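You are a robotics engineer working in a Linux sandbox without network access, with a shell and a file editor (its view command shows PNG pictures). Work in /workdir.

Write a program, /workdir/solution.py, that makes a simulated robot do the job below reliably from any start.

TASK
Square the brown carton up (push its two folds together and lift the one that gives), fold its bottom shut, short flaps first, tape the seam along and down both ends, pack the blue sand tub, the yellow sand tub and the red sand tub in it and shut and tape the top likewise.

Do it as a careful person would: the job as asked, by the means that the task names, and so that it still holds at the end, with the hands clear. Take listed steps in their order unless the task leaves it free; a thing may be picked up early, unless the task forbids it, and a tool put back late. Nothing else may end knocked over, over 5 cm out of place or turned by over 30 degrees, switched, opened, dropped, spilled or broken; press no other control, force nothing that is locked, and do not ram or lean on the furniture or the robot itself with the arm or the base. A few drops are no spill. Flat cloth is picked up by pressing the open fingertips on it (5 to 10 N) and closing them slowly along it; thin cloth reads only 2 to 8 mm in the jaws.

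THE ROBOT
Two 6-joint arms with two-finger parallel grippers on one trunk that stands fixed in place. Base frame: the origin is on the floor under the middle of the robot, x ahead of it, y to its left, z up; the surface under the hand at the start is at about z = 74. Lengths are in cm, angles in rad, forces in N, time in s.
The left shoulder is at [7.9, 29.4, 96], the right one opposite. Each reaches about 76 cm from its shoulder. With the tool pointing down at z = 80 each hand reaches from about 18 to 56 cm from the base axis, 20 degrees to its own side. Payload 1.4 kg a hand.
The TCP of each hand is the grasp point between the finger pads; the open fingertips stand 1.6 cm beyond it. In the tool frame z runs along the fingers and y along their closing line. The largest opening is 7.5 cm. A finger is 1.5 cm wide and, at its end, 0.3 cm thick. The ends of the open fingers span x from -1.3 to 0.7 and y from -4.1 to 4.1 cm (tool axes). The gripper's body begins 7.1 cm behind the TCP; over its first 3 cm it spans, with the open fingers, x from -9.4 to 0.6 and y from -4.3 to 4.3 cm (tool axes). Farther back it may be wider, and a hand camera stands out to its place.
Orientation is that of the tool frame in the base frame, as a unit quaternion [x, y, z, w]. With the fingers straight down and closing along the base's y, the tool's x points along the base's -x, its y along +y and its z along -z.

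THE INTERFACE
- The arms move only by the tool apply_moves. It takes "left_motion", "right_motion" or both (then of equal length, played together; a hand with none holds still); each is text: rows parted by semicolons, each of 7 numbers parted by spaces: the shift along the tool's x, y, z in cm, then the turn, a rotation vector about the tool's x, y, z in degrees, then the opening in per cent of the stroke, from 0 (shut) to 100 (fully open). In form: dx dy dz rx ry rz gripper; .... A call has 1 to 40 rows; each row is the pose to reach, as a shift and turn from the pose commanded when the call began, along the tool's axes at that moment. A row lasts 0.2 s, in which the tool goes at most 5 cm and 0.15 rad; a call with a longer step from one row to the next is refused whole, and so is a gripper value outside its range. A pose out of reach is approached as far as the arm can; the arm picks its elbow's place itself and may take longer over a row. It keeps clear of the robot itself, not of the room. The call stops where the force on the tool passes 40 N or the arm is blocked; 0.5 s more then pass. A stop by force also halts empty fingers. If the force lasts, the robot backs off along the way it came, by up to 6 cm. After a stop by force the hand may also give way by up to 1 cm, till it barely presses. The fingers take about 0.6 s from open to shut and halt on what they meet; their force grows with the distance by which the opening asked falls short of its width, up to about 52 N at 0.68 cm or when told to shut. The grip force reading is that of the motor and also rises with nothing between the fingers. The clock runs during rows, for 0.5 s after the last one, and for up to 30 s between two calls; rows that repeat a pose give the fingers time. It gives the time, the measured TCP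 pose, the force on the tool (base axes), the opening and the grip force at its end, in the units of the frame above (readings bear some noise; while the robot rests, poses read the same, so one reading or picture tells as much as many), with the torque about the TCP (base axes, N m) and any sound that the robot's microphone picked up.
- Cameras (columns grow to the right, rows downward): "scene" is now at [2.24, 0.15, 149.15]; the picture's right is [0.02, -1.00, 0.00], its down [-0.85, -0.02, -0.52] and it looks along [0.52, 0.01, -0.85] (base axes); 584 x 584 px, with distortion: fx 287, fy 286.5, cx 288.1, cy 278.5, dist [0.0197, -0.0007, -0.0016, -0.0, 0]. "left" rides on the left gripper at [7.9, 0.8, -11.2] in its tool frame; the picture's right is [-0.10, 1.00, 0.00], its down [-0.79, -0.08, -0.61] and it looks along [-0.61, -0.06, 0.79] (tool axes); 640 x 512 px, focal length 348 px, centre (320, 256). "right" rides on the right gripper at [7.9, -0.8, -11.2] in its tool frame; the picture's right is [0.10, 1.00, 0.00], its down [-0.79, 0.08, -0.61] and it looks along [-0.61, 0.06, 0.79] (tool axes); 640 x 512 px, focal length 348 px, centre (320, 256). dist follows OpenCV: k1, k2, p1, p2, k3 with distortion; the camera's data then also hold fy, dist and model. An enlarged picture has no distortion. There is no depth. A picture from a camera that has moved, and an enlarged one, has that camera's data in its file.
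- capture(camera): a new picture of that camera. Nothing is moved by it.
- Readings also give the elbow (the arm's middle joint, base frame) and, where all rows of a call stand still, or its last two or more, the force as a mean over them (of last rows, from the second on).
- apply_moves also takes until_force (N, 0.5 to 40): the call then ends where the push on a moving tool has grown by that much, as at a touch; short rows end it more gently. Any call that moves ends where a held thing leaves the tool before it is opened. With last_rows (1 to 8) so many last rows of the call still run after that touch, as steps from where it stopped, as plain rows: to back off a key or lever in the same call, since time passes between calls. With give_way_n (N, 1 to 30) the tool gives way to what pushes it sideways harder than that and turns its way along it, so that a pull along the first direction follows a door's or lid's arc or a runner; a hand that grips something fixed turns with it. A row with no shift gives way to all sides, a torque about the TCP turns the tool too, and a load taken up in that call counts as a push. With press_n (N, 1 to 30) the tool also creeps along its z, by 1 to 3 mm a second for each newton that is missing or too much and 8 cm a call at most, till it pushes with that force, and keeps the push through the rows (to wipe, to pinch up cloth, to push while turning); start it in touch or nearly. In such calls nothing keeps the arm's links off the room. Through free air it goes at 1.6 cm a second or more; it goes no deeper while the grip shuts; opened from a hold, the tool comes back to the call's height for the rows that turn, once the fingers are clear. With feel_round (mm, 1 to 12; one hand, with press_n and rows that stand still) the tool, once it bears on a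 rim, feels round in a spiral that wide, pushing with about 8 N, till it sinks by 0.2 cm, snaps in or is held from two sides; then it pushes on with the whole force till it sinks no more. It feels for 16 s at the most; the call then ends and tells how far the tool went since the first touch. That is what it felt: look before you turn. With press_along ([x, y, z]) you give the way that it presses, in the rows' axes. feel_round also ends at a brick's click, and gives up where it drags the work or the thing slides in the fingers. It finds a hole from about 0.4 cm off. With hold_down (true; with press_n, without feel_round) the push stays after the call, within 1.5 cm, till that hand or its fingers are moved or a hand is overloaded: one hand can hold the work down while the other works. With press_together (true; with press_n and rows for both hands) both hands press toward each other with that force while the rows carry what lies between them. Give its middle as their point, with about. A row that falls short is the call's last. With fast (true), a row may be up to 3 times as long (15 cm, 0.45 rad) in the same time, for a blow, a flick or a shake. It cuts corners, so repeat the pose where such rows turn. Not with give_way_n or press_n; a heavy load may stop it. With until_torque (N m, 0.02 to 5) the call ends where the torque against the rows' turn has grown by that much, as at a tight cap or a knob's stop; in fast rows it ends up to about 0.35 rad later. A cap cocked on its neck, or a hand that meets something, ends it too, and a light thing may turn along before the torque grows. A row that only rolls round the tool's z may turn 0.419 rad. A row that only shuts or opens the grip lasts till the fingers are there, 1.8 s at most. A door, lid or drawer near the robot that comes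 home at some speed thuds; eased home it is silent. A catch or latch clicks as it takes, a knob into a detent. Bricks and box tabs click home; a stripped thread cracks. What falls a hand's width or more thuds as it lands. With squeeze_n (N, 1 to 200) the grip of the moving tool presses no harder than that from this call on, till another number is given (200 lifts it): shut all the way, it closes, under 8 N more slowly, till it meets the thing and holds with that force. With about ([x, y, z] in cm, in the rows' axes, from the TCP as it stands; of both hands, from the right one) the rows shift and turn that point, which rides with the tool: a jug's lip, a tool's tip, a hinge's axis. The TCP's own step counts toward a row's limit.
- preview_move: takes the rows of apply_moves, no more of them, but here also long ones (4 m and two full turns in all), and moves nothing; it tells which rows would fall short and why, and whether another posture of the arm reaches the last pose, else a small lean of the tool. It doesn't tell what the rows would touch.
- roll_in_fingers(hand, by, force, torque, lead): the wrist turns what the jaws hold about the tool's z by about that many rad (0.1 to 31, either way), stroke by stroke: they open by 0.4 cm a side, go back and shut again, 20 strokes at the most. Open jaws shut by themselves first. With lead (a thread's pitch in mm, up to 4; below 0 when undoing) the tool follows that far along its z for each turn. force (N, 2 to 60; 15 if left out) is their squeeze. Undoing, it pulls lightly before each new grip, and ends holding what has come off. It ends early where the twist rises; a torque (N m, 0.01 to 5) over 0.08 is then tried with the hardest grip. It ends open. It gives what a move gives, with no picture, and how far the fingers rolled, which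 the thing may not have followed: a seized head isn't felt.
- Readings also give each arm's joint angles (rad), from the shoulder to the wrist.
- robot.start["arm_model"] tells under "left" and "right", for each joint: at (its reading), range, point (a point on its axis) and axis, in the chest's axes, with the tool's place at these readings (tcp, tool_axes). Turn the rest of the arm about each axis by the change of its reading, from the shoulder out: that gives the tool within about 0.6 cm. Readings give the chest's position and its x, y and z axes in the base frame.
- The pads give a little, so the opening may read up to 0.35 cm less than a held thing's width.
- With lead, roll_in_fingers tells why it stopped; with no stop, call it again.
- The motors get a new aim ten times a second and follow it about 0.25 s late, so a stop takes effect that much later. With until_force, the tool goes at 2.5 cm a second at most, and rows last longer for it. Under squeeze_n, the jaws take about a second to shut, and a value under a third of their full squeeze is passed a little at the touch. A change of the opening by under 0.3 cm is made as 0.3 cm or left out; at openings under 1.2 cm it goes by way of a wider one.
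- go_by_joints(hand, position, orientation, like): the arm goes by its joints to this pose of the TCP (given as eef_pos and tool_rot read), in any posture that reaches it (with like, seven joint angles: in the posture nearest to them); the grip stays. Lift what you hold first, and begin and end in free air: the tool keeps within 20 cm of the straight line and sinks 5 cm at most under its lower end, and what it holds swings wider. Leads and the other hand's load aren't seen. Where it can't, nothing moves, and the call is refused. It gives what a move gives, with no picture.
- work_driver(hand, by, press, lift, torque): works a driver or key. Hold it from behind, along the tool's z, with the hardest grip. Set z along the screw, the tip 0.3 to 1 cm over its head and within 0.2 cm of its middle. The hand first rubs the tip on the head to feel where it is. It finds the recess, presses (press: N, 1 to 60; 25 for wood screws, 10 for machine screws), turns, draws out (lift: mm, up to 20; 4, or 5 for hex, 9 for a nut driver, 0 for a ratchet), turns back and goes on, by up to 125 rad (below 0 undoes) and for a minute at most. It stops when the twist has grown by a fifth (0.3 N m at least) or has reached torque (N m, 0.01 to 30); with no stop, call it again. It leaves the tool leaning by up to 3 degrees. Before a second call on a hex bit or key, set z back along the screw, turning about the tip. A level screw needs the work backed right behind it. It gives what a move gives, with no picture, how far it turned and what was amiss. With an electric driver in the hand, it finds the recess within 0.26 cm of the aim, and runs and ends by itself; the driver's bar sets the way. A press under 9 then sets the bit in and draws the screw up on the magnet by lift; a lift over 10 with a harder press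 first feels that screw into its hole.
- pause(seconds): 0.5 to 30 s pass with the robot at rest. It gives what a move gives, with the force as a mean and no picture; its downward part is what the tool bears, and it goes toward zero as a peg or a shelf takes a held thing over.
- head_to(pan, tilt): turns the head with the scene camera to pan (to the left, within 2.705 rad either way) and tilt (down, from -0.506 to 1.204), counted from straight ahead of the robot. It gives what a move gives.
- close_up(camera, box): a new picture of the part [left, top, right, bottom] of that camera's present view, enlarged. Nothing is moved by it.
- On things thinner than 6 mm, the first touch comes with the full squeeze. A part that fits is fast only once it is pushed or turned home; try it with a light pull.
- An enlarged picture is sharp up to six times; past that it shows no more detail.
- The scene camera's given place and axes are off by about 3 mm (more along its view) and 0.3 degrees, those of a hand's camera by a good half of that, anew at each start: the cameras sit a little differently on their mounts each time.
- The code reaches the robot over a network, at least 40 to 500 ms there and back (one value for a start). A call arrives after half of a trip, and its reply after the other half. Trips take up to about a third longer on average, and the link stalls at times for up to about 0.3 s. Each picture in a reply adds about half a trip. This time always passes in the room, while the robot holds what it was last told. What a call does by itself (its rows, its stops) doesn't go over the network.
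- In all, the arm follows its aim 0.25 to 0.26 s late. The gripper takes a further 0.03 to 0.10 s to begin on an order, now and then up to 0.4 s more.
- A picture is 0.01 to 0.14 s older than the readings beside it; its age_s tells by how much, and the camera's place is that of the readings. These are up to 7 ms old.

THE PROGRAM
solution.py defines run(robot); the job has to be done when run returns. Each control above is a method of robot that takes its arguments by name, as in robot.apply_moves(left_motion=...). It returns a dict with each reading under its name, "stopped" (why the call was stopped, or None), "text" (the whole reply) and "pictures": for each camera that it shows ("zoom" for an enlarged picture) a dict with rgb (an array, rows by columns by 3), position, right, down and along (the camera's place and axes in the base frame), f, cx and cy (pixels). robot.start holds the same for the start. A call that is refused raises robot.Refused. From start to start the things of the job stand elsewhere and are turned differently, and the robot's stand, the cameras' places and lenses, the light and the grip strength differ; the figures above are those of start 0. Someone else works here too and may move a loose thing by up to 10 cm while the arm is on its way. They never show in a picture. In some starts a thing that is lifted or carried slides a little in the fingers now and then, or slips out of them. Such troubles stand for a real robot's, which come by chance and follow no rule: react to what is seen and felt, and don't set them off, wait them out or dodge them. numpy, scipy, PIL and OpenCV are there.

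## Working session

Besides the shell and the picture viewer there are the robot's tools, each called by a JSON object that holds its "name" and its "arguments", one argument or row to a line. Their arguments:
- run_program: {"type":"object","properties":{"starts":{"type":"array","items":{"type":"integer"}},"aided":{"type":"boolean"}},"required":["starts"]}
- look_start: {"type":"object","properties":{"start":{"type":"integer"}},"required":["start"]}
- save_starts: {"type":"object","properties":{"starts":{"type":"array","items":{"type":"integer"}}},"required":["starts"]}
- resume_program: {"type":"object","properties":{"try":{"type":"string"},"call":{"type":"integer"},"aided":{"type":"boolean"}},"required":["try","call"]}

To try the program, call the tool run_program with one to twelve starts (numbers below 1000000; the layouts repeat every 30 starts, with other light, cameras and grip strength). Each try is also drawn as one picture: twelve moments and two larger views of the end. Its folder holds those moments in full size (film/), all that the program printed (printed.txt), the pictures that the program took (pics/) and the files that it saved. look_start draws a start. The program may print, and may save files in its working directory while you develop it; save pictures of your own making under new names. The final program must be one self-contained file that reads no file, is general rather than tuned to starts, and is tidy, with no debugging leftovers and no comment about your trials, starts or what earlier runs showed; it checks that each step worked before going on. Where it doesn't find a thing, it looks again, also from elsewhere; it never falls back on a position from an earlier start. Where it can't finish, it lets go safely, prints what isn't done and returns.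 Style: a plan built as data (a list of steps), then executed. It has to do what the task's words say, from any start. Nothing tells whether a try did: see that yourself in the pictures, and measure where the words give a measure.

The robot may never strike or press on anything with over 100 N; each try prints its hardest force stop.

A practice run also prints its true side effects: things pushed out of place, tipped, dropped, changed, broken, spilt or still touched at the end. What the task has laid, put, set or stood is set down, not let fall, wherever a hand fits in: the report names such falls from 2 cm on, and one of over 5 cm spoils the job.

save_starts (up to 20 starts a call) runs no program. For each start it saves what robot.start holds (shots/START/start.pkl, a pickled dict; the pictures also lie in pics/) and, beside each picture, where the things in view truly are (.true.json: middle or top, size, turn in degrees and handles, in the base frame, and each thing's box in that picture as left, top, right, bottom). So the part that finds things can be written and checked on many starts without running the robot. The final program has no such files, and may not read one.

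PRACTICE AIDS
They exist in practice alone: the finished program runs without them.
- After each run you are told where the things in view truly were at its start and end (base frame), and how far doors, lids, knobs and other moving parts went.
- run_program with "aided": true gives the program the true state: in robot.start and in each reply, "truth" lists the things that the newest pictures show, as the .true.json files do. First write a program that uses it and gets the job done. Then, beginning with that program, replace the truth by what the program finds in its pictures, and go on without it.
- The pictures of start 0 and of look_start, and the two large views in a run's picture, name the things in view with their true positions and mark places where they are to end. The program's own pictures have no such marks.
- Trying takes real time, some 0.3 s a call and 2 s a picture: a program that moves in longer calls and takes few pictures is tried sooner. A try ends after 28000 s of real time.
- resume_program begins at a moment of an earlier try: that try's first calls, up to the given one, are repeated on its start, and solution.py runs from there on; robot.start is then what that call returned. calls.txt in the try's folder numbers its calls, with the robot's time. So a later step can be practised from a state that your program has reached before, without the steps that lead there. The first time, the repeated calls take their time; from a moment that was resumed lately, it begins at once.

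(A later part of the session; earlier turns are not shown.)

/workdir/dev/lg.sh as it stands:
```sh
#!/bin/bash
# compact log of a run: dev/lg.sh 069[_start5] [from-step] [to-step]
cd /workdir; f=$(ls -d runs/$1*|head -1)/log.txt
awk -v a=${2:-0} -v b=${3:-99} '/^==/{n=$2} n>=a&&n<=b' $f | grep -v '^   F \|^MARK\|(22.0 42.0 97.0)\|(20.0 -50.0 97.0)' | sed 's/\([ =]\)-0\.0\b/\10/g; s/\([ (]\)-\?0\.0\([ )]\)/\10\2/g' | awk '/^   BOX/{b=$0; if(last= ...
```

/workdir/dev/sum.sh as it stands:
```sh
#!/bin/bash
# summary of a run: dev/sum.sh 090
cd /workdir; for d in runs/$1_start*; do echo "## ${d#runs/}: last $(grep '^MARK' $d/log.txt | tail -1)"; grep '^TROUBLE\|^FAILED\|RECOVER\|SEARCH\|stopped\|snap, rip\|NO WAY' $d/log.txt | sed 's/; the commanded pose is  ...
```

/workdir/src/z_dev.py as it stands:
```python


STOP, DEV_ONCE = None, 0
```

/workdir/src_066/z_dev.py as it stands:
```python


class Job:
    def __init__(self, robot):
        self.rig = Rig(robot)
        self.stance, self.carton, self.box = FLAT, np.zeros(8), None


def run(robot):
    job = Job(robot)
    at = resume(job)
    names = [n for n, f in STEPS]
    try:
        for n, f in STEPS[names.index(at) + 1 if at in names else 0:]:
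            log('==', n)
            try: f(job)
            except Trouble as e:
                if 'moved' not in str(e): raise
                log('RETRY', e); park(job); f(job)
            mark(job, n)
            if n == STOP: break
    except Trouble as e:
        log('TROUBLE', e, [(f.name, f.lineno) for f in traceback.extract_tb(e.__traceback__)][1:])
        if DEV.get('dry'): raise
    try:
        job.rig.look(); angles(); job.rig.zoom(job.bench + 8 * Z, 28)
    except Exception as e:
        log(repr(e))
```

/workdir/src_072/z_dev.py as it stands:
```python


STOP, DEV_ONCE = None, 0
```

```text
truly, at the start (base frame, cm): brown carton middle [51.5, -18.0, 74.2], turned -82.0 degrees; blue sand tub middle [49.7, 15.9, 76.5], turned -125.0 degrees; brown carton inside top [47.1, -18.6, 81.8], turned -82.0 degrees; yellow sand tub middle [49.7, 6.1, 76.5], turned -88.0 degrees; red sand tub middle [57.8, 11.7, 76.5], turned -119.0 degrees; brown carton left bottom flap middle [42.6, -15.7, 74.8], turned to 0.0 degrees (shut 90.0, open 0.0); brown carton front bottom flap middle [42.7, -19.2, 74.2], turned to 0.0 degrees (shut 90.0, open 0.0); brown carton left wall middle [51.0, -14.6, 74.8], turned to 2.0 degrees (shut 90.0, open 0.0); brown carton back bottom flap middle [44.7, -34.1, 75.1], turned to 0.0 degrees (shut 90.0, open 0.0); brown carton back wall middle [53.5, -32.9, 75.1], turned to 178.0 degrees (shut 90.0, open 0.0); brown carton left top flap middle [59.4, -13.4, 74.8], turned to 0.0 degrees (shut 90.0, open 0.0); brown carton front top flap middle [60.3, -16.8, 74.2], turned to 0.0 degrees (shut 90.0, open 0.0); folded yellow t-shirt middle [56.8, 35.8, 77.1], turned -89.0 degrees; folded yellow t-shirt middle [57.9, 35.1, 75.0],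 turned -91.0 degrees; brown carton back top flap middle [62.3, -31.7, 75.1], turned to 0.0 degrees (shut 90.0, open 0.0); order tray middle [52.2, 10.2, 74.6], turned -107.0 degrees
truly, at the end (base frame, cm): brown carton middle [56.5, -16.8, 79.2], turned -49.0 degrees; red sand tub middle [54.3, -27.3, 76.8], turned -135.0 degrees; brown carton back wall middle [45.1, -27.0, 79.2], turned to 91.2 degrees (shut 90.0, open 0.0); brown carton back top flap middle [48.0, -24.5, 84.3], turned to 90.2 degrees (shut 90.0, open 0.0); folded yellow t-shirt middle [56.8, 35.8, 77.1], turned -89.0 degrees; folded yellow t-shirt middle [57.9, 35.1, 75.0], turned -91.0 degrees; brown carton right top flap middle [55.5, -27.5, 83.9], turned to 89.9 degrees (shut 90.0, open 0.0); brown carton left top flap middle [46.0, -16.2, 83.9], turned to 89.9 degrees (shut 90.0, open 0.0); brown carton back bottom flap middle [48.0, -24.5, 74.2], turned to 90.0 degrees (shut 90.0, open 0.0)
truly, parts that move: brown carton left bottom flap turns from 90 (shut) to 0 (open) degrees: 0 at the start, 0 to 143.8 on the way, 89.7 at the end; brown carton front bottom flap turns from 90 (shut) to 0 (open) degrees: 0 at the start, -34.9 to 90.3 on the way, 89.9 at the end; brown carton left wall turns from 90 (shut) to 0 (open) degrees: 2 at the start, 2 to 135 on the way, 88.8 at the end; brown carton back bottom flap turns from 90 (shut) to 0 (open) degrees: 0 at the start, -19.2 to 90.3 on the way, 90 at the end; brown carton back wall turns from 90 (shut) to 0 (open) degrees: 178 at the start, 45 to 178 on the way, 91.2 at the end; brown carton left top flap turns from 90 (shut) to 0 (open) degrees: 0 at the start, 0 to 123.3 on the way, 89.9 at the end; brown carton front top flap turns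 from 90 (shut) to 0 (open) degrees: 0 at the start, -23.4 to 90.3 on the way, 90.2 at the end; brown carton back top flap turns from 90 (shut) to 0 (open) degrees: 0 at the start, -34.3 to 90.3 on the way, 90.2 at the end
The carton is packed and taped.

start 35: the program ran to its end; ended at 1402 s after 676 calls; force stops 0; side effects: none; picture: runs/096_start35/film.png
truly, at the start (base frame, cm): brown carton middle [42.8, -6.4, 74.2], turned -90.0 degrees; blue sand tub middle [47.8, 23.9, 76.5], turned -122.0 degrees; brown carton inside top [38.3, -6.4, 81.8], turned -90.0 degrees; yellow sand tub middle [48.4, 14.1, 76.5], turned -85.0 degrees; red sand tub middle [56.2, 20.2, 76.5], turned -116.0 degrees; brown carton front bottom flap middle [33.9, -6.4, 74.2], turned to 0.0 degrees (shut 90.0, open 0.0); brown carton left bottom flap middle [34.3, -2.9, 74.8], turned to 0.0 degrees (shut 90.0, open 0.0); brown carton back bottom flap middle [34.0, -21.4, 75.1], turned to 0.0 degrees (shut 90.0, open 0.0); brown carton left wall middle [42.8, -2.9, 74.8], turned to 2.0 degrees (shut 90.0, open 0.0); brown carton back wall middle [42.9, -21.4, 75.1], turned to 178.0 degrees (shut 90.0, open 0.0); brown carton left top flap middle [51.3, -2.8, 74.8], turned to 0.0 degrees (shut 90.0, open 0.0); brown carton front top flap middle [51.7, -6.3, 74.2], turned to 0.0 degrees (shut 90.0, open 0.0); brown carton back top flap middle [51.7, -21.3, 75.1], turned to 0.0 degrees (shut 90.0, open 0.0); folded yellow t-shirt middle [46.8, 45.8, 77.1], turned -89.0 degrees; folded yellow t-shirt middle [47.9, 45.1, 75.0], turned -91.0 degrees; order tray middle [50.6, 18.4, 74.6], turned -104.0 degrees
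truly, at the end (base frame, cm): brown carton middle [52.7, -8.7, 79.2], turned -50.0 degrees; red sand tub middle [50.7, -19.3, 76.8], turned 157.0 degrees; folded yellow t-shirt middle [46.8, 45.8, 77.1], turned -89.0 degrees; folded yellow t-shirt middle [47.9, 45.1, 75.0], turned -91.0 degrees; tea towel middle [47.8, -64.0, 76.1], its own corners [[36.5, -64.5, 74.1], [45.6, -68.7, 74.1], [60.8, -66.3, 74.1], [46.3, -66.6, 80.0]], 20% lying open; brown carton back wall middle [41.1, -18.8, 79.2], turned to 91.1 degrees (shut 90.0, open 0.0); brown carton back top flap middle [44.1, -16.3, 84.3], turned to 89.9 degrees (shut 90.0, open 0.0); order tray middle [50.6, 18.4, 74.6], turned -104.0 degrees
truly, parts that move: brown carton front bottom flap turns from 90 (shut) to 0 (open) degrees: 0 at the start, -34.7 to 90.3 on the way, 90 at the end; brown carton left bottom flap turns from 90 (shut) to 0 (open) degrees: 0 at the start, 0 to 144.5 on the way, 89.7 at the end; brown carton back bottom flap turns from 90 (shut) to 0 (open) degrees: 0 at the start, -19.8 to 90.3 on the way, 90 at the end; brown carton left wall turns from 90 (shut) to 0 (open) degrees: 2 at the start, 2 to 135 on the way, 88.9 at the end; brown carton back wall turns from 90 (shut) to 0 (open) degrees: 178 at the start, 45 to 178 on the way, 91.1 at the end; brown carton left top flap turns from 90 (shut) to 0 (open) degrees: 0 at the start, 0 to 126.8 on the way, 89.7 at the end; brown carton front top flap turns from 90 (shut) to 0 (open) degrees: 0 at the start, -20.8 to 90.1 on the way, 90 at the end; brown carton back top flap turns from 90 (shut) to 0 (open) degrees: 0 at the start, -33.9 to 90.1 on the way, 89.9 at the end
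Trouble with "tape the bottom": the tape gun has slipped in the fingers.
The carton is packed and taped.

start 37: the program ran to its end; ended at 1297 s after 612 calls; force stops 0; side effects: none; picture: runs/096_start37/film.png
truly, at the start (base frame, cm): blue sand tub middle [48.8, 14.2, 76.5], turned -99.0 degrees; brown carton inside top [38.5, -17.4, 81.8], turned -100.0 degrees; yellow sand tub middle [53.1, 5.4, 76.5], turned -62.0 degrees; red sand tub middle [58.0, 14.1, 76.5], turned -92.0 degrees; brown carton left bottom flap middle [35.1, -13.2, 74.8], turned to 0.0 degrees (shut 90.0, open 0.0); brown carton front bottom flap middle [34.1, -16.6, 74.2], turned to 0.0 degrees (shut 90.0, open 0.0); brown carton left wall middle [43.5, -14.7, 74.8], turned to 2.0 degrees (shut 90.0, open 0.0); brown carton back bottom flap middle [31.4, -31.3, 75.1], turned to 0.0 degrees (shut 90.0, open 0.0); brown carton back wall middle [40.2, -32.9, 75.1], turned to 178.0 degrees (shut 90.0, open 0.0); brown carton left top flap middle [51.8, -16.3, 74.8], turned to 0.0 degrees (shut 90.0, open 0.0); brown carton front top flap middle [51.6, -19.8, 74.2], turned to 0.0 degrees (shut 90.0, open 0.0); brown carton back top flap middle [48.9, -34.5, 75.1], turned to 0.0 degrees (shut 90.0, open 0.0); folded yellow t-shirt middle [46.8, 35.8, 77.1], turned -89.0 degrees; folded yellow t-shirt middle [47.9, 35.1, 75.0], turned -91.0 degrees; order tray middle [53.5, 10.3, 74.6], turned -80.0 degrees; red tape gun middle [58.1, -51.0, 76.9], turned -2.0 degrees
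truly, at the end (base frame, cm): brown carton middle [53.0, -17.2, 79.2], turned -50.0 degrees; red sand tub middle [50.9, -27.6, 76.8], turned -136.0 degrees; folded yellow t-shirt middle [46.8, 35.8, 77.1], turned -89.0 degrees; folded yellow t-shirt middle [47.9, 35.1, 75.0], turned -91.0 degrees; brown carton back wall middle [41.4, -27.3, 79.2], turned to 91.2 degrees (shut 90.0, open 0.0); brown carton back top flap middle [44.3, -24.9, 84.3], turned to 90.2 degrees (shut 90.0, open 0.0); brown carton right top flap middle [51.8, -28.0, 83.9], turned to 89.9 degrees (shut 90.0, open 0.0); brown carton back bottom flap middle [44.3, -24.9, 74.2], turned to 90.0 degrees (shut 90.0, open 0.0); brown carton left top flap middle [42.5, -16.6, 83.9], turned to 89.9 degrees (shut 90.0, open 0.0); tea towel middle [47.7, -73.9, 76.1], its own corners [[36.5, -74.5, 74.1], [45.6, -78.7, 74.1], [60.5, -76.2, 74.1], [46.2, -76.6, 79.9]], 20% lying open; brown carton right wall middle [54.3, -30.9, 79.2], turned to 88.8 degrees (shut 90.0, open 0.0); brown carton front top flap middle [50.0, -19.7, 84.3], turned to 90.2 degrees (shut 90.0, open 0.0)
truly, parts that move: brown carton left bottom flap turns from 90 (shut) to 0 (open) degrees: 0 at the start, 0 to 146 on the way, 89.7 at the end; brown carton front bottom flap turns from 90 (shut) to 0 (open) degrees: 0 at the start, -35.5 to 90.3 on the way, 89.9 at the end; brown carton left wall turns from 90 (shut) to 0 (open) degrees: 2 at the start, 2 to 135 on the way, 88.8 at the end; brown carton back bottom flap turns from 90 (shut) to 0 (open) degrees: 0 at the start, -18.7 to 90.3 on the way, 90 at the end; brown carton back wall turns from 90 (shut) to 0 (open) degrees: 178 at the start, 45 to 178 on the way, 91.2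 at the end; brown carton left top flap turns from 90 (shut) to 0 (open) degrees: 0 at the start, 0 to 122.9 on the way, 89.9 at the end; brown carton front top flap turns from 90 (shut) to 0 (open) degrees: 0 at the start, -21.8 to 90.3 on the way, 90.2 at the end; brown carton back top flap turns from 90 (shut) to 0 (open) degrees: 0 at the start, -34.5 to 90.3 on the way, 90.2 at the end
The carton is packed and taped.

start 38: the program ran to its end; ended at 1294 s after 611 calls; force stops 0; side effects: none; picture: runs/096_start38/film.png
truly, at the start (base frame, cm): brown carton middle [52.7, -12.0, 74.2], turned -88.0 degrees; blue sand tub middle [51.2, 20.7, 76.5], turned -102.0 degrees; brown carton inside top [48.2, -12.2, 81.8], turned -88.0 degrees; yellow sand tub middle [55.1, 11.7, 76.5], turned -65.0 degrees; red sand tub middle [60.4, 20.0, 76.5], turned -95.0 degrees; brown carton left bottom flap middle [44.0, -8.9, 74.8], turned to 0.0 degrees (shut 90.0, open 0.0); brown carton front bottom flap middle [43.8, -12.4, 74.2], turned to 0.0 degrees (shut 90.0, open 0.0); brown carton back bottom flap middle [44.4, -27.4, 75.1], turned to 0.0 degrees (shut 90.0, open 0.0); order tray middle [55.7, 16.5, 74.6], turned -83.0 degrees; brown carton left wall middle [52.5, -8.5, 74.8], turned to 2.0 degrees (shut 90.0, open 0.0); brown carton back wall middle [53.2, -27.0, 75.1], turned to 178.0 degrees (shut 90.0, open 0.0); folded yellow t-shirt middle [56.8, 40.8, 77.1], turned -89.0 degrees; folded yellow t-shirt middle [57.9, 40.1, 75.0], turned -91.0 degrees; brown carton left top flap middle [61.0, -8.2, 74.8], turned to 0.0 degrees (shut 90.0, open 0.0); brown carton front top flap middle [61.5, -11.7, 74.2], turned to 0.0 degrees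 (shut 90.0, open 0.0); brown carton back top flap middle [62.1, -26.7, 75.1], turned to 0.0 degrees (shut 90.0, open 0.0)
truly, at the end (base frame, cm): brown carton middle [56.3, -16.8, 79.2], turned -51.0 degrees; red sand tub middle [53.9, -27.2, 76.8], turned -136.0 degrees; brown carton back wall middle [44.6, -26.8, 79.2], turned to 91.0 degrees (shut 90.0, open 0.0); brown carton back top flap middle [47.5, -24.4, 84.3], turned to 90.2 degrees (shut 90.0, open 0.0); folded yellow t-shirt middle [56.8, 40.8, 77.1], turned -89.0 degrees; folded yellow t-shirt middle [57.9, 40.1, 75.0], turned -91.0 degrees; brown carton right top flap middle [55.1, -27.5, 83.9], turned to 89.9 degrees (shut 90.0, open 0.0); brown carton left top flap middle [45.8, -16.1, 83.9], turned to 89.9 degrees (shut 90.0, open 0.0)
truly, parts that move: brown carton left bottom flap turns from 90 (shut) to 0 (open) degrees: 0 at the start, 0 to 146.1 on the way, 89.7 at the end; brown carton front bottom flap turns from 90 (shut) to 0 (open) degrees: 0 at the start, -35 to 90.3 on the way, 89.9 at the end; brown carton back bottom flap turns from 90 (shut) to 0 (open) degrees: 0 at the start, -18.7 to 90.3 on the way, 90 at the end; brown carton left wall turns from 90 (shut) to 0 (open) degrees: 2 at the start, 2 to 135 on the way, 89 at the end; brown carton back wall turns from 90 (shut) to 0 (open) degrees: 178 at the start, 45 to 178 on the way, 91 at the end; brown carton left top flap turns from 90 (shut) to 0 (open) degrees: 0 at the start, 0 to 123.4 on the way, 89.9 at the end; brown carton front top flap turns from 90 (shut) to 0 (open) degrees: 0 at the start, -22.5 to 90.3 on the way, 90.2 at the end; brown carton back top flap turns from 90 (shut) to 0 (open) degrees: 0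 at the start, -34.4 to 90.3 on the way, 90.2 at the end
The carton is packed and taped.

start 41: the program ran to its end; ended at 1273 s after 623 calls; force stops 0; side effects: none; picture: runs/096_start41/film.png
truly, at the start (base frame, cm): blue sand tub middle [47.7, 8.3, 76.5], turned -96.0 degrees; brown carton inside top [42.8, -21.9, 81.8], turned -97.0 degrees; yellow sand tub middle [52.6, -0.2, 76.5], turned -58.0 degrees; red sand tub middle [56.9, 8.7, 76.5], turned -89.0 degrees; brown carton front bottom flap middle [38.4, -21.4, 74.2], turned to 0.0 degrees (shut 90.0, open 0.0); brown carton left bottom flap middle [39.2, -18.0, 74.8], turned to 0.0 degrees (shut 90.0, open 0.0); brown carton back bottom flap middle [36.7, -36.3, 75.1], turned to 0.0 degrees (shut 90.0, open 0.0); brown carton left wall middle [47.7, -18.9, 74.8], turned to 2.0 degrees (shut 90.0, open 0.0); brown carton back wall middle [45.6, -37.3, 75.1], turned to 178.0 degrees (shut 90.0, open 0.0); folded yellow t-shirt middle [51.8, 30.8, 77.1], turned -89.0 degrees; folded yellow t-shirt middle [52.9, 30.1, 75.0], turned -91.0 degrees; brown carton left top flap middle [56.1, -19.9, 74.8], turned to 0.0 degrees (shut 90.0, open 0.0); brown carton front top flap middle [56.1, -23.4, 74.2], turned to 0.0 degrees (shut 90.0, open 0.0); brown carton back top flap middle [54.4, -38.3, 75.1], turned to 0.0 degrees (shut 90.0, open 0.0); order tray middle [52.7, 4.6, 74.6], turned -77.0 degrees; white dish middle [72.5, 33.0, 75.1], turned -90.0 degrees
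truly, at the end (base frame, cm): brown carton middle [53.3, -17.9, 79.2], turned -49.0 degrees; red sand tub middle [51.5, -28.5, 76.8], turned -123.0 degrees; brown carton back wall middle [41.8, -28.2, 79.2], turned to 91.0 degrees (shut 90.0, open 0.0); brown carton back top flap middle [44.7, -25.7, 84.3], turned to 90.2 degrees (shut 90.0, open 0.0); folded yellow t-shirt middle [51.8, 30.8, 77.1], turned -89.0 degrees; folded yellow t-shirt middle [52.9, 30.1, 75.0], turned -91.0 degrees; brown carton right top flap middle [52.3, -28.7, 83.9], turned to 89.9 degrees (shut 90.0, open 0.0); brown carton back bottom flap middle [44.7, -25.7, 74.2], turned to 90.0 degrees (shut 90.0, open 0.0); brown carton left top flap middle [42.8, -17.4, 83.9], turned to 89.9 degrees (shut 90.0, open 0.0); brown carton right wall middle [54.9, -31.5, 79.2], turned to 89.0 degrees (shut 90.0, open 0.0); brown carton front top flap middle [50.4, -20.4, 84.3], turned to 90.2 degrees (shut 90.0, open 0.0)
truly, parts that move: brown carton front bottom flap turns from 90 (shut) to 0 (open) degrees: 0 at the start, -35.2 to 90.3 on the way, 90 at the end; brown carton left bottom flap turns from 90 (shut) to 0 (open) degrees: 0 at the start, 0 to 146.1 on the way, 89.7 at the end; brown carton back bottom flap turns from 90 (shut) to 0 (open) degrees: 0 at the start, -19.8 to 90.3 on the way, 90 at the end; brown carton left wall turns from 90 (shut) to 0 (open) degrees: 2 at the start, 2 to 135 on the way, 89 at the end; brown carton back wall turns from 90 (shut) to 0 (open) degrees: 178 at the start, 45 to 178 on the way, 91 at the end; brown carton left top flap turns from 90 (shut) to 0 (open) degrees: 0 at the start, 0 to 123.1 on the way, 89.9 at the end; brown carton front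 top flap turns from 90 (shut) to 0 (open) degrees: 0 at the start, -21.3 to 90.3 on the way, 90.2 at the end; brown carton back top flap turns from 90 (shut) to 0 (open) degrees: 0 at the start, -34 to 90.3 on the way, 90.2 at the end
Trouble with "lay the gun ready for the bottom": a move was stopped: stopped in row 5 (right hand): the held thing left the tool; the commanded pose is now the measured one.
The carton is packed and taped.

start 44: the program ran to its end; ended at 1253 s after 598 calls; force stops 0; side effects: none; picture: runs/096_start44/film.png
truly, at the start (base frame, cm): blue sand tub middle [49.5, 3.7, 76.5], turned -109.0 degrees; brown carton inside top [47.0, -26.0, 81.8], turned -90.0 degrees; yellow sand tub middle [52.3, -5.7, 76.5], turned -71.0 degrees; red sand tub middle [58.5, 2.0, 76.5], turned -102.0 degrees; brown carton left bottom flap middle [43.0, -22.5, 74.8], turned to 0.0 degrees (shut 90.0, open 0.0); brown carton front bottom flap middle [42.6, -26.0, 74.2], turned to 0.0 degrees (shut 90.0, open 0.0); brown carton left wall middle [51.5, -22.5, 74.8], turned to 2.0 degrees (shut 90.0, open 0.0); brown carton back bottom flap middle [42.6, -41.0, 75.1], turned to 0.0 degrees (shut 90.0, open 0.0); folded yellow t-shirt middle [51.8, 25.8, 77.1], turned -89.0 degrees; folded yellow t-shirt middle [52.9, 25.1, 75.0], turned -91.0 degrees; brown carton back wall middle [51.5, -41.0, 75.1], turned to 178.0 degrees (shut 90.0, open 0.0); brown carton left top flap middle [60.0, -22.5, 74.8], turned to 0.0 degrees (shut 90.0, open 0.0); brown carton front top flap middle [60.4, -26.0, 74.2], turned to 0.0 degrees (shut 90.0, open 0.0); order tray middle [53.5, -1.0, 74.6], turned -90.0 degrees; brown carton back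 top flap middle [60.4, -41.0, 75.1], turned to 0.0 degrees (shut 90.0, open 0.0)
truly, at the end (base frame, cm): brown carton middle [53.5, -21.8, 79.2], turned -50.0 degrees; blue sand tub middle [47.9, -26.0, 76.4], turned -124.0 degrees; yellow sand tub middle [42.6, -21.7, 76.8], turned 32.0 degrees; red sand tub middle [51.6, -32.5, 76.8], turned -170.0 degrees; brown carton back wall middle [41.8, -31.8, 79.2], turned to 91.2 degrees (shut 90.0, open 0.0); brown carton back top flap middle [44.8, -29.4, 84.3], turned to 90.2 degrees (shut 90.0, open 0.0); brown carton right top flap middle [52.3, -32.5, 83.9], turned to 89.9 degrees (shut 90.0, open 0.0); brown carton left top flap middle [43.0, -21.1, 83.9], turned to 89.9 degrees (shut 90.0, open 0.0); folded yellow t-shirt middle [51.8, 25.8, 77.1], turned -89.0 degrees; brown carton back bottom flap middle [44.8, -29.4, 74.2], turned to 90.0 degrees (shut 90.0, open 0.0); folded yellow t-shirt middle [52.9, 25.1, 75.0], turned -91.0 degrees; brown carton right wall middle [54.8, -35.4, 79.2], turned to 88.8 degrees (shut 90.0, open 0.0); brown carton front top flap middle [50.5, -24.2, 84.3], turned to 90.2 degrees (shut 90.0, open 0.0); brown carton left wall middle [40.5, -18.2, 79.2], turned to 88.8 degrees (shut 90.0, open 0.0)
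truly, parts that move: brown carton left bottom flap turns from 90 (shut) to 0 (open) degrees: 0 at the start, 0 to 144.6 on the way, 89.7 at the end; brown carton front bottom flap turns from 90 (shut) to 0 (open) degrees: 0 at the start, -35 to 90.3 on the way, 90 at the end; brown carton left wall turns from 90 (shut) to 0 (open) degrees: 2 at the start, 2 to 135 on the way, 88.8 at the end; brown carton back bottom flap turns from 90 (shut) to 0 (open) degrees: 0 at the start, -20 to 90.3 on the way, 90 at the end; brown carton back wall turns from 90 (shut) to 0 (open) degrees: 178 at the start, 45 to 178 on the way, 91.2 at the end; brown carton left top flap turns from 90 (shut) to 0 (open) degrees: 0 at the start, 0 to 125.2 on the way, 89.9 at the end; brown carton front top flap turns from 90 (shut) to 0 (open) degrees: 0 at the start, -21.6 to 90.3 on the way, 90.2 at the end; brown carton back top flap turns from 90 (shut) to 0 (open) degrees: 0 at the start, -34.5 to 90.3 on the way, 90.2 at the end
The carton is packed and taped.

start 47: the program ran to its end; ended at 1382 s after 674 calls; force stops 0; side effects: none; picture: runs/096_start47/film.png
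truly, at the start (base frame, cm): blue sand tub middle [49.8, 7.0, 76.5], turned -88.0 degrees; brown carton inside top [49.9, -22.3, 81.8], turned -105.0 degrees; yellow sand tub middle [55.7, -0.9, 76.5], turned -51.0 degrees; red sand tub middle [58.8, 8.5, 76.5], turned -81.0 degrees; brown carton back bottom flap middle [41.7, -35.6, 75.1], turned to 0.0 degrees (shut 90.0, open 0.0); brown carton front bottom flap middle [45.7, -21.2, 74.2], turned to 0.0 degrees (shut 90.0, open 0.0); brown carton left bottom flap middle [47.0, -17.9, 74.8], turned to 0.0 degrees (shut 90.0, open 0.0); brown carton back wall middle [50.3, -38.0, 75.1], turned to 178.0 degrees (shut 90.0, open 0.0); brown carton left wall middle [55.2, -20.1, 74.8], turned to 2.0 degrees (shut 90.0, open 0.0); brown carton back top flap middle [58.9, -40.3, 75.1], turned to 0.0 degrees (shut 90.0, open 0.0); brown carton front top flap middle [62.8, -25.8, 74.2], turned to 0.0 degrees (shut 90.0, open 0.0); brown carton left top flap middle [63.3, -22.3, 74.8], turned to 0.0 degrees (shut 90.0, open 0.0); folded yellow t-shirt middle [56.8, 30.8, 77.1], turned -89.0 degrees; folded yellow t-shirt middle [57.9, 30.1, 75.0], turned -91.0 degrees; order tray middle [55.2, 4.0, 74.6], turned -69.0 degrees
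truly, at the end (base frame, cm): brown carton middle [56.1, -19.5, 79.2], turned -50.0 degrees; red sand tub middle [53.9, -30.0, 76.8], turned -166.0 degrees; brown carton back wall middle [44.5, -29.6, 79.2], turned to 91.1 degrees (shut 90.0, open 0.0); brown carton back top flap middle [47.4, -27.1, 84.3], turned to 90.2 degrees (shut 90.0, open 0.0); folded yellow t-shirt middle [56.8, 30.8, 77.1], turned -89.0 degrees; brown carton left top flap middle [45.6, -18.8, 83.9], turned to 89.9 degrees (shut 90.0, open 0.0); brown carton right top flap middle [54.9, -30.3, 83.9], turned to 89.9 degrees (shut 90.0, open 0.0); brown carton back bottom flap middle [47.4, -27.1, 74.2], turned to 90.0 degrees (shut 90.0, open 0.0); folded yellow t-shirt middle [57.9, 30.1, 75.0], turned -91.0 degrees; brown carton left wall middle [43.1, -15.9, 79.2], turned to 88.9 degrees (shut 90.0, open 0.0)
truly, parts that move: brown carton back bottom flap turns from 90 (shut) to 0 (open) degrees: 0 at the start, -21.3 to 90.3 on the way, 90 at the end; brown carton front bottom flap turns from 90 (shut) to 0 (open) degrees: 0 at the start, -34.7 to 90.2 on the way, 90 at the end; brown carton left bottom flap turns from 90 (shut) to 0 (open) degrees: 0 at the start, -2.5 to 140.9 on the way, 89.7 at the end; brown carton back wall turns from 90 (shut) to 0 (open) degrees: 178 at the start, 45 to 178 on the way, 91.1 at the end; brown carton left wall turns from 90 (shut) to 0 (open) degrees: 2 at the start, 2 to 135 on the way, 88.9 at the end; brown carton back top flap turns from 90 (shut) to 0 (open) degrees: 0 at the start, -34.1 to 90.3 on the way, 90.2 at the end; brown carton front top flap turns from 90 (shut) to 0 (open) degrees: 0 at the start, -21.9 to 90.3 on the way,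 90.3 at the end; brown carton left top flap turns from 90 (shut) to 0 (open) degrees: 0 at the start, -0.6 to 121.3 on the way, 89.9 at the end
The carton is packed and taped.

start 49: the program ran to its end; ended at 1396 s after 624 calls; force stops 0; side effects: none; picture: runs/096_start49/film.png
truly, at the start (base frame, cm): brown carton middle [51.3, -14.9, 74.2], turned -86.0 degrees; blue sand tub middle [54.3, 18.6, 76.5], turned -120.0 degrees; brown carton inside top [46.9, -15.2, 81.8], turned -86.0 degrees; yellow sand tub middle [55.2, 8.8, 76.5], turned -82.0 degrees; red sand tub middle [62.8, 15.2, 76.5], turned -113.0 degrees; brown carton left bottom flap middle [42.6, -12.0, 74.8], turned to 0.0 degrees (shut 90.0, open 0.0); brown carton front bottom flap middle [42.4, -15.5, 74.2], turned to 0.0 degrees (shut 90.0, open 0.0); brown carton back bottom flap middle [43.5, -30.5, 75.1], turned to 0.0 degrees (shut 90.0, open 0.0); brown carton left wall middle [51.1, -11.4, 74.8], turned to 2.0 degrees (shut 90.0, open 0.0); brown carton back wall middle [52.3, -29.8, 75.1], turned to 178.0 degrees (shut 90.0, open 0.0); order tray middle [57.3, 13.2, 74.6], turned -101.0 degrees; brown carton left top flap middle [59.5, -10.8, 74.8], turned to 0.0 degrees (shut 90.0, open 0.0); brown carton front top flap middle [60.2, -14.3, 74.2], turned to 0.0 degrees (shut 90.0, open 0.0); brown carton back top flap middle [61.2, -29.2, 75.1], turned to 0.0 degrees (shut 90.0, open 0.0); folded yellow t-shirt middle [56.8, 40.8, 77.1], turned -89.0 degrees; folded yellow t-shirt middle [57.9, 40.1, 75.0], turned -91.0 degrees
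truly, at the end (base frame, cm): brown carton middle [56.6, -14.6, 79.2], turned -52.0 degrees; red sand tub middle [54.0, -25.2, 76.8], turned -153.0 degrees; brown carton back wall middle [44.7, -24.3, 79.2], turned to 91.1 degrees (shut 90.0, open 0.0); folded yellow t-shirt middle [56.8, 40.8, 77.1], turned -89.0 degrees; brown carton back top flap middle [47.7, -21.9, 84.3], turned to 90.1 degrees (shut 90.0, open 0.0); folded yellow t-shirt middle [57.9, 40.1, 75.0], turned -91.0 degrees
truly, parts that move: brown carton left bottom flap turns from 90 (shut) to 0 (open) degrees: 0 at the start, 0 to 146.1 on the way, 89.7 at the end; brown carton front bottom flap turns from 90 (shut) to 0 (open) degrees: 0 at the start, -34.8 to 90.3 on the way, 89.9 at the end; brown carton back bottom flap turns from 90 (shut) to 0 (open) degrees: 0 at the start, -19.3 to 90.3 on the way, 90 at the end; brown carton left wall turns from 90 (shut) to 0 (open) degrees: 2 at the start, 2 to 135 on the way, 88.9 at the end; brown carton back wall turns from 90 (shut) to 0 (open) degrees: 178 at the start, 45 to 178 on the way, 91.1 at the end; brown carton left top flap turns from 90 (shut) to 0 (open) degrees: 0 at the start, 0 to 128.8 on the way, 90 at the end; brown carton front top flap turns from 90 (shut) to 0 (open) degrees: 0 at the start, -21.5 to 90.3 on the way, 90.3 at the end; brown carton back top flap turns from 90 (shut) to 0 (open) degrees: 0 at the start, -33.7 to 90.3 on the way, 90.1 at the end
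The carton is packed and taped.

start 53: the program ran to its end; ended at 1285 s after 627 calls; force stops 0; side effects: none; picture: runs/096_start53/film.png
truly, at the start (base frame, cm): brown carton middle [41.4, -25.7, 74.2], turned -85.0 degrees; blue sand tub middle [49.1, 4.8, 76.5], turned -113.0 degrees; brown carton inside top [36.9, -26.0, 81.8], turned -85.0 degrees; yellow sand tub middle [51.3, -4.8, 76.5], turned -75.0 degrees; red sand tub middle [58.0, 2.5, 76.5], turned -106.0 degrees; brown carton front bottom flap middle [32.5, -26.4, 74.2], turned to 0.0 degrees (shut 90.0, open 0.0); brown carton left bottom flap middle [32.6, -22.9, 74.8], turned to 0.0 degrees (shut 90.0, open 0.0); brown carton left wall middle [41.0, -22.2, 74.8], turned to 2.0 degrees (shut 90.0, open 0.0); brown carton back bottom flap middle [33.8, -41.4, 75.1], turned to 0.0 degrees (shut 90.0, open 0.0); brown carton back wall middle [42.7, -40.6, 75.1], turned to 178.0 degrees (shut 90.0, open 0.0); brown carton left top flap middle [49.5, -21.4, 74.8], turned to 0.0 degrees (shut 90.0, open 0.0); brown carton front top flap middle [50.2, -24.9, 74.2], turned to 0.0 degrees (shut 90.0, open 0.0); brown carton back top flap middle [51.5, -39.8, 75.1], turned to 0.0 degrees (shut 90.0, open 0.0); folded yellow t-shirt middle [46.8, 25.8, 77.1], turned -89.0 degrees; folded yellow t-shirt middle [47.9, 25.1, 75.0], turned -91.0 degrees; order tray middle [52.8, -0.2, 74.6], turned -94.0 degrees
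truly, at the end (base frame, cm): brown carton middle [53.1, -20.3, 79.2], turned -49.0 degrees; blue sand tub middle [47.6, -24.6, 76.4], turned -117.0 degrees; yellow sand tub middle [42.3, -20.9, 76.8], turned 86.0 degrees; red sand tub middle [51.4, -31.0, 76.8], turned -173.0 degrees; brown carton back wall middle [41.6, -30.5, 79.2], turned to 91.1 degrees (shut 90.0, open 0.0); brown carton back top flap middle [44.5, -28.0, 84.3], turned to 90.2 degrees (shut 90.0, open 0.0); folded yellow t-shirt middle [46.8, 25.8, 77.1], turned -89.0 degrees; folded yellow t-shirt middle [47.9, 25.1, 75.0], turned -91.0 degrees; brown carton right top flap middle [52.1, -31.0, 83.9], turned to 89.9 degrees (shut 90.0, open 0.0); brown carton left top flap middle [42.6, -19.8, 83.9], turned to 89.9 degrees (shut 90.0, open 0.0); brown carton back bottom flap middle [44.5, -28.0, 74.2], turned to 90.0 degrees (shut 90.0, open 0.0); brown carton right wall middle [54.6, -33.9, 79.2], turned to 88.9 degrees (shut 90.0, open 0.0); brown carton front top flap middle [50.2, -22.8, 84.3], turned to 90.2 degrees (shut 90.0, open 0.0); brown carton left wall middle [40.0, -16.9, 79.2], turned to 88.9 degrees (shut 90.0, open 0.0); red tape gun middle [50.8, -66.9, 76.9], turned -7.0 degrees
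truly, parts that move: brown carton front bottom flap turns from 90 (shut) to 0 (open) degrees: 0 at the start, -34.5 to 90.3 on the way, 90 at the end; brown carton left bottom flap turns from 90 (shut) to 0 (open) degrees: 0 at the start, 0 to 145.8 on the way, 89.7 at the end; brown carton left wall turns from 90 (shut) to 0 (open) degrees: 2 at the start, 2 to 135 on the way, 88.9 at the end; brown carton back bottom flap turns from 90 (shut) to 0 (open) degrees: 0 at the start, -20.5 to 90.3 on the way, 90 at the end; brown carton back wall turns from 90 (shut) to 0 (open) degrees: 178 at the start, 45 to 178 on the way, 91.1 at the end; brown carton left top flap turns from 90 (shut) to 0 (open) degrees: 0 at the start, 0 to 126.3 on the way, 89.9 at the end; brown carton front top flap turns from 90 (shut) to 0 (open) degrees: 0 at the start, -23.2 to 90.3 on the way, 90.2 at the end; brown carton back top flap turns from 90 (shut) to 0 (open) degrees: 0 at the start, -33.8 to 90.3 on the way, 90.2 at the end
Trouble with "tape the bottom": a move was stopped: stopped in row 1 (right hand): the held thing left the tool; the commanded pose is now the measured one.
The carton is packed and taped.
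```

```bash
cd /workdir && dev/sum.sh 096
```

```text
## 096_start28: last MARK 26 1400.7
t578 l (41.7 -13.9 98.7) e(-20.3 55.3 -1.9) w7.5 stopped in row 1 (right hand): the held thing left the tool
TROUBLE a move was stopped: stopped in row 1 (right hand): the held thing left the tool [('tape', 2124), ('hold_flaps', 2007), ('travel', 498), ('move', 358), ('play', 443)]
FAILED 12 tape the bottom
## 096_start29: last MARK 26 1339.0
## 096_start30: last MARK 26 1457.9
## 096_start32: last MARK 26 1374.8
## 096_start35: last MARK 26 1400.8
TROUBLE the tape gun has slipped in the fingers [('tape', 2125), ('see_roller', 2041)]
FAILED 12 tape the bottom
## 096_start37: last MARK 26 1295.9
## 096_start38: last MARK 26 1292.9
## 096_start41: last MARK 26 1272.2
t495 r (56.8 -58.4 80.6) e(1.7 -0.8 1.9) w0.0 stopped in row 5 (right hand): the held thing left the tool
TROUBLE a move was stopped: stopped in row 5 (right hand): the held thing left the tool [('move_gun', 1953), ('take_gun', 1913), ('move', 358), ('play', 443)]
FAILED 10 lay the gun ready for the bottom
## 096_start44: last MARK 26 1252.3
## 096_start47: last MARK 26 1381.7
FAILED 4 square the carton
t308 l (53.2 -12.4 74.9) e(0.5 -1.2 1.6) F(-0.5 -1.4 -7.0)lag 9.3*0.90 w0.0 r (52.6 -35.2 75.2) e(1.8 2.1 0.8) F(-0.8 -1.3 -7.0)lag 6.5*1.00 w0.0 stopped in row 2 (left hand): the arm was blocked (han
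## 096_start49: last MARK 26 1393.9
## 096_start53: last MARK 26 1284.4
t570 l (41.4 -18.0 98.7) e(-20.1 59.4 -2.0) w7.5 stopped in row 1 (right hand): the held thing left the tool
TROUBLE a move was stopped: stopped in row 1 (right hand): the held thing left the tool [('tape', 2124), ('hold_flaps', 2007), ('travel', 498), ('move', 358), ('play', 443)]
FAILED 12 tape the bottom
```

```bash
cd /workdir && wc -l src/*.py && cat dev/mk.sh dev/cat.sh && W=220 dev/lg.sh 096_start47 3 5
```

```text
   539 src/a_base.py
    49 src/b_things.py
   197 src/c_see.py
    82 src/c_true.py
   311 src/c_work.py
   395 src/d_carton.py
   107 src/dev.py
   183 src/e_pack.py
   295 src/e_tape.py
   116 src/f_plan.py
    61 src/t_truth.py
     3 src/z_dev.py
  2338 total
#!/bin/bash
# usage: [R=018:mark] [N=lines] dev/mk.sh extra files...   (dev build + dry run)
cd /workdir; cat src/a_base.py src/dev.py src/b_things.py src/c_*.py src/d_carton.py src/e_*.py src/f_plan.py src/t_truth.py src/z_dev.py "$@" > solution.py 2>/dev/null
if [ -n "$R" ]; then python3 - "$R" <<'P'
import sys,glob,pickle
t,m=sys.argv[1].split(':')
d=sorted(glob.glob('runs/%s*'%t))[0]
tm,st=pickle.load(open('%s/state_%s.pkl'%(d,m),'rb'))
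calls=[l.split() for l in open(d+'/calls.txt') if l.split() and l.split()[0].isdigit()]
c=[int(l[0]) for l in calls if float(l[1])<=tm+0.051][-1]
open('solution.py','a').write('\nRESUME = %r\nRESUME_AT = %r\n'%(st,m))
print('resume try',d[5:],'call',c)
P
fi
python3 -m py_compile solution.py
./py dev/dry.py 2>&1 | cut -c1-400 | tail -${N:-2}
#!/bin/bash
cd /workdir; cat src/a_base.py src/dev.py src/b_things.py src/c_*.py src/d_carton.py src/e_*.py src/f_plan.py src/t_truth.py src/z_dev.py "$@" > solution.py 2>/dev/null; python3 -m py_compile solution.py
== 3 slide the flat carton into reach
   lean left (45, -85) 0.2
t188 l (52.5 -15.5 78.9) e(0.1 0.4 -0.1) w0.0 
   lean right (25, 0) 0.2
t192 r (49.3 -36.2 79.2) e(0 -0.3 0) w0.0 
   CONFIRM (-0.1 0 -0.1 0.3) misfit 0.03 gain 0.00
t196 l (52.5 -15.5 74.9) e(-0.1 0.2 0) F(0 0.0 -7.0)lag 6.9*0.75 w0.0 r (49.3 -36.2 75.2) e(-0.1 0 0.3) F(0 0.0 -7.0)lag 3.5*1.00 w0.0 
t203 l (53.2 -13.6 78.8) e(-0.2 0.1 -0.3) w0.0 r (53.6 -34.9 79.5) e(-0.2 -0.1 -0.4) w0.0 
   BOX flat (57.1 -21.0 91.3 2.5 0 0.0 0 0.0) misfit 0.02 err (0.4 0 0.1) yaw 0.3 skew 2
   ANG Bbf=0 Btf=0 Bw=178 fbf=0 ftf=-0 lbf=0 ltf=0 lw=2 rbf=0 [56.8, -20.9, 74.2] -89.0 0
== 4 square the carton
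t223 l (42.7 -22.8 80.0) e(-0.1 -0.1 0.1) w0.0 
t230 r (56.3 -48.2 80.0) e(-0.1 -0.2 0) w7.5 
   CONFIRM (0 0.0 0 0) misfit 0.02 gain -0.00
t232 l (42.7 -22.8 75.0) e(0 0 0.1) w0.0 r (56.3 -48.2 75.0) e(0 -0.2 0.3) w7.5 
t234 r (56.3 -48.2 74.7) e(-0.3 -0.3 -0.3) F(0 0.0 -7.0)lag 3.5*1.00 w7.5 
t236 r (56.3 -48.2 74.2) e(-0.1 -0.1 0.4) w7.5 
t239 l (42.7 -22.8 74.7) e(-0.3 0.2 -0.3) F(0 0.0 -7.0)lag 6.8*0.85 w0.0 
t246 l (45.9 -22.7 73.6) e(0.7 -0.9 2.3) w0.0 
t248 l (46.6 -23.7 76.0) e(-0.4 0.1 -0.6) F(1.6 -2.7 -10.0)lag 7.1*0.70 w0.0 
   PIN (3.9 -0.9 1.1) (-0.4 0.1 -0.6)
t250 r (56.2 -46.5 74.7) e(0.2 -0.5 -0.1) F(-0.1 4.0 0)lag 3.3*1.00 w7.5 
   ANG Bbf=0 Btf=0 Bw=178 fbf=-0 ftf=0 lbf=0 ltf=0 lw=2 rbf=0 [57.4, -21.0, 74.2] -88.0 0
t257 r (55.7 -22.1 83.7) e(0.3 -0.2 0.2) w7.5 
   ANG Bbf=1 Btf=-0 Bw=178 fbf=1 ftf=1 lbf=-1 ltf=-1 lw=2 rbf=0 [57.7, -16.9, 74.9] -87.0 3
t266 r (56.0 -36.6 87.2) e(-0.2 0 -0.4) w7.5 
t268 l (40.2 -22.9 81.0) e(0 -0.4 0.7) w0.0 r (56.1 -40.6 91.2) e(0 0.0 0.3) w7.5 
t278 l (46.2 29.7 99.0) e(0.2 -0.1 -0.2) w0.0 
   BOX flat (58.9 -17.0 92.7 0.5 0 0.0 0 0.0) misfit 0.04 0.21 err (1.0 0 -0.6) yaw -0.7 skew 2
   ANG Bbf=1 Btf=-0 Bw=178 fbf=1 ftf=1 lbf=-1 ltf=-1 lw=2 rbf=-0 [57.8, -16.9, 74.9] -87.0 3
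FAILED 4 square the carton
== 3 slide the flat carton into reach
   lean left (45, -85) 0.2
t295 l (54.4 -10.2 78.9) e(-0.1 0 0.3) w0.0 
   lean right (25, 0) 0.2
t300 r (55.4 -31.2 79.2) e(0 0.2 0) w0.0 
   CONFIRM (-0.1 -0.2 -0.1 0.6) misfit 0.03 gain 0.00
t303 l (54.4 -10.2 74.9) e(0.2 -0.3 0.9) F(0 0.0 -7.0)lag 8.0*0.80 w0.0 r (55.4 -31.2 75.2) e(0.1 0.1 0.4) F(0 0.0 -7.0)lag 4.2*1.00 w0.0 
t308 l (53.2 -12.4 74.9) e(0.5 -1.2 1.6) F(-0.5 -1.4 -7.0)lag 9.3*0.90 w0.0 r (52.6 -35.2 75.2) e(1.8 2.1 0.8) F(-0.8 -1.3 -7.0)lag 6.5*1.00 w0.0 stopped in row 2 (left hand): the arm was blocked (hand on something outsi
t313 l (52.6 -13.5 78.8) e(-0.6 0.4 -0.7) w0.0 r (52.7 -35.1 79.5) e(-0.7 -0.3 -0.6) w0.0 
   RENEW left (0 0.0 0.1) 
   RENEW right (0 0 0.2) 
   BOX flat (56.6 -19.4 92.7 2.6 0 0.0 0 0.0) misfit 0.02 
   ANG Bbf=0 Btf=-0 Bw=178 fbf=1 ftf=1 lbf=-1 ltf=-1 lw=2 rbf=0 [56.3, -19.4, 74.2] -88.0 0
   BENT 4.8 l (45.5 -23.7 77.3) [1.01, 1.5, 0.42, 0.5, 1.76, -0.84]
== 4 square the carton
t334 l (42.3 -21.6 80.0) e(0 0.1 0.3) w0.0 
t340 r (56.5 -46.7 80.0) e(0.1 -0.2 0) w7.5 
   CONFIRM (-0.1 0 -0.2 0.4) misfit 0.03 gain 0.00
t342 l (42.3 -21.6 75.0) e(-0.1 0.2 0.3) w0.0 r (56.5 -46.7 75.0) e(0 0 0.4) w7.5 
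t345 r (56.5 -46.7 74.7) e(-0.2 -0.2 -0.3) F(0 0.0 -7.0)lag 3.5*1.00 w7.5 
t346 r (56.5 -46.7 74.2) e(-0.1 -0.1 0.4) w7.5 
t349 l (42.3 -21.6 74.7) e(-0.1 0.3 -0.3) F(0 0.0 -7.0)lag 7.0*0.90 w0.0 
t356 l (45.5 -21.5 73.6) e(0.1 -0.6 1.2) w0.0 
t357 l (45.6 -22.1 74.8) e(-0.2 -0.3 -0.5) F(1.6 -2.6 -10.0)lag 8.1*0.90 w0.0 
   PIN (3.3 -0.4 0) (-0.2 -0.3 -0.5)
t359 r (56.4 -45.0 74.7) e(0.1 -0.3 0) F(-0.2 4.0 0)lag 3.1*1.00 w7.5 
   ANG Bbf=0 Btf=-0 Bw=176 fbf=-0 ftf=1 lbf=-1 ltf=-1 lw=4 rbf=0 [57.7, -19.7, 74.2] -88.0 0
t366 r (55.3 -20.7 83.7) e(0.5 -1.1 0.8) w7.5 
   ANG Bbf=-1 Btf=-0 Bw=45 fbf=-0 ftf=1 lbf=4 ltf=-1 lw=135 rbf=0 [57.7, -19.6, 74.2] -87.0 0
t375 r (56.0 -35.1 87.2) e(-0.1 -0.1 -0.4) w7.5 
t377 l (39.8 -21.7 81.0) e(0.2 -0.4 0.6) w0.0 r (56.1 -39.1 91.2) e(0 0.1 0) w7.5 
   BOX lying (57.9 -19.5 93.1 90.2 0 0.0 0 0.0) misfit 0.11 0.03 err (0.2 0 0) yaw 0.2 skew 90
   ANG Bbf=-1 Btf=-0 Bw=90 fbf=-0 ftf=1 lbf=1 ltf=-1 lw=90 rbf=0 [57.7, -19.6, 74.2] -87.0 0
== 5 stand the carton bottom up
t398 r (43.6 -25.3 93.5) e(0 -0.2 0.1) w7.5 
   CONFIRM (0 0 0.1 0.5) misfit 0.04 gain 0.00
t400 r (48.4 -25.0 92.3) e(0 0.0 -0.2) w7.5 
t402 r (48.4 -25.0 92.3) e(1.0 0 1.9) w0.3 
t404 r (42.9 -28.0 105.6) e(-0.1 0 -0.4) w0.3 
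t408 r (57.0 -24.7 96.7) e(-0.6 0 0.7) w0.3 
t409 r (57.0 -24.7 96.7) e(0 0 0.5) w4.5 
t410 r (54.6 -25.2 102.2) e(0 0.1 -0.4) w4.5 
   BOX bottom up (49.0 -21.1 102.0 88.3 0 0.0 0 0.0) misfit 0.03 0.10 err (0.3 0.1 0) yaw 0.5 skew 89
   ANG Bbf=7 Btf=1 Bw=91 fbf=-0 ftf=1 lbf=1 ltf=-1 lw=89 rbf=0 rtf=1 rw=89 [41.2, -22.5, 86.6] -79.0 90
```

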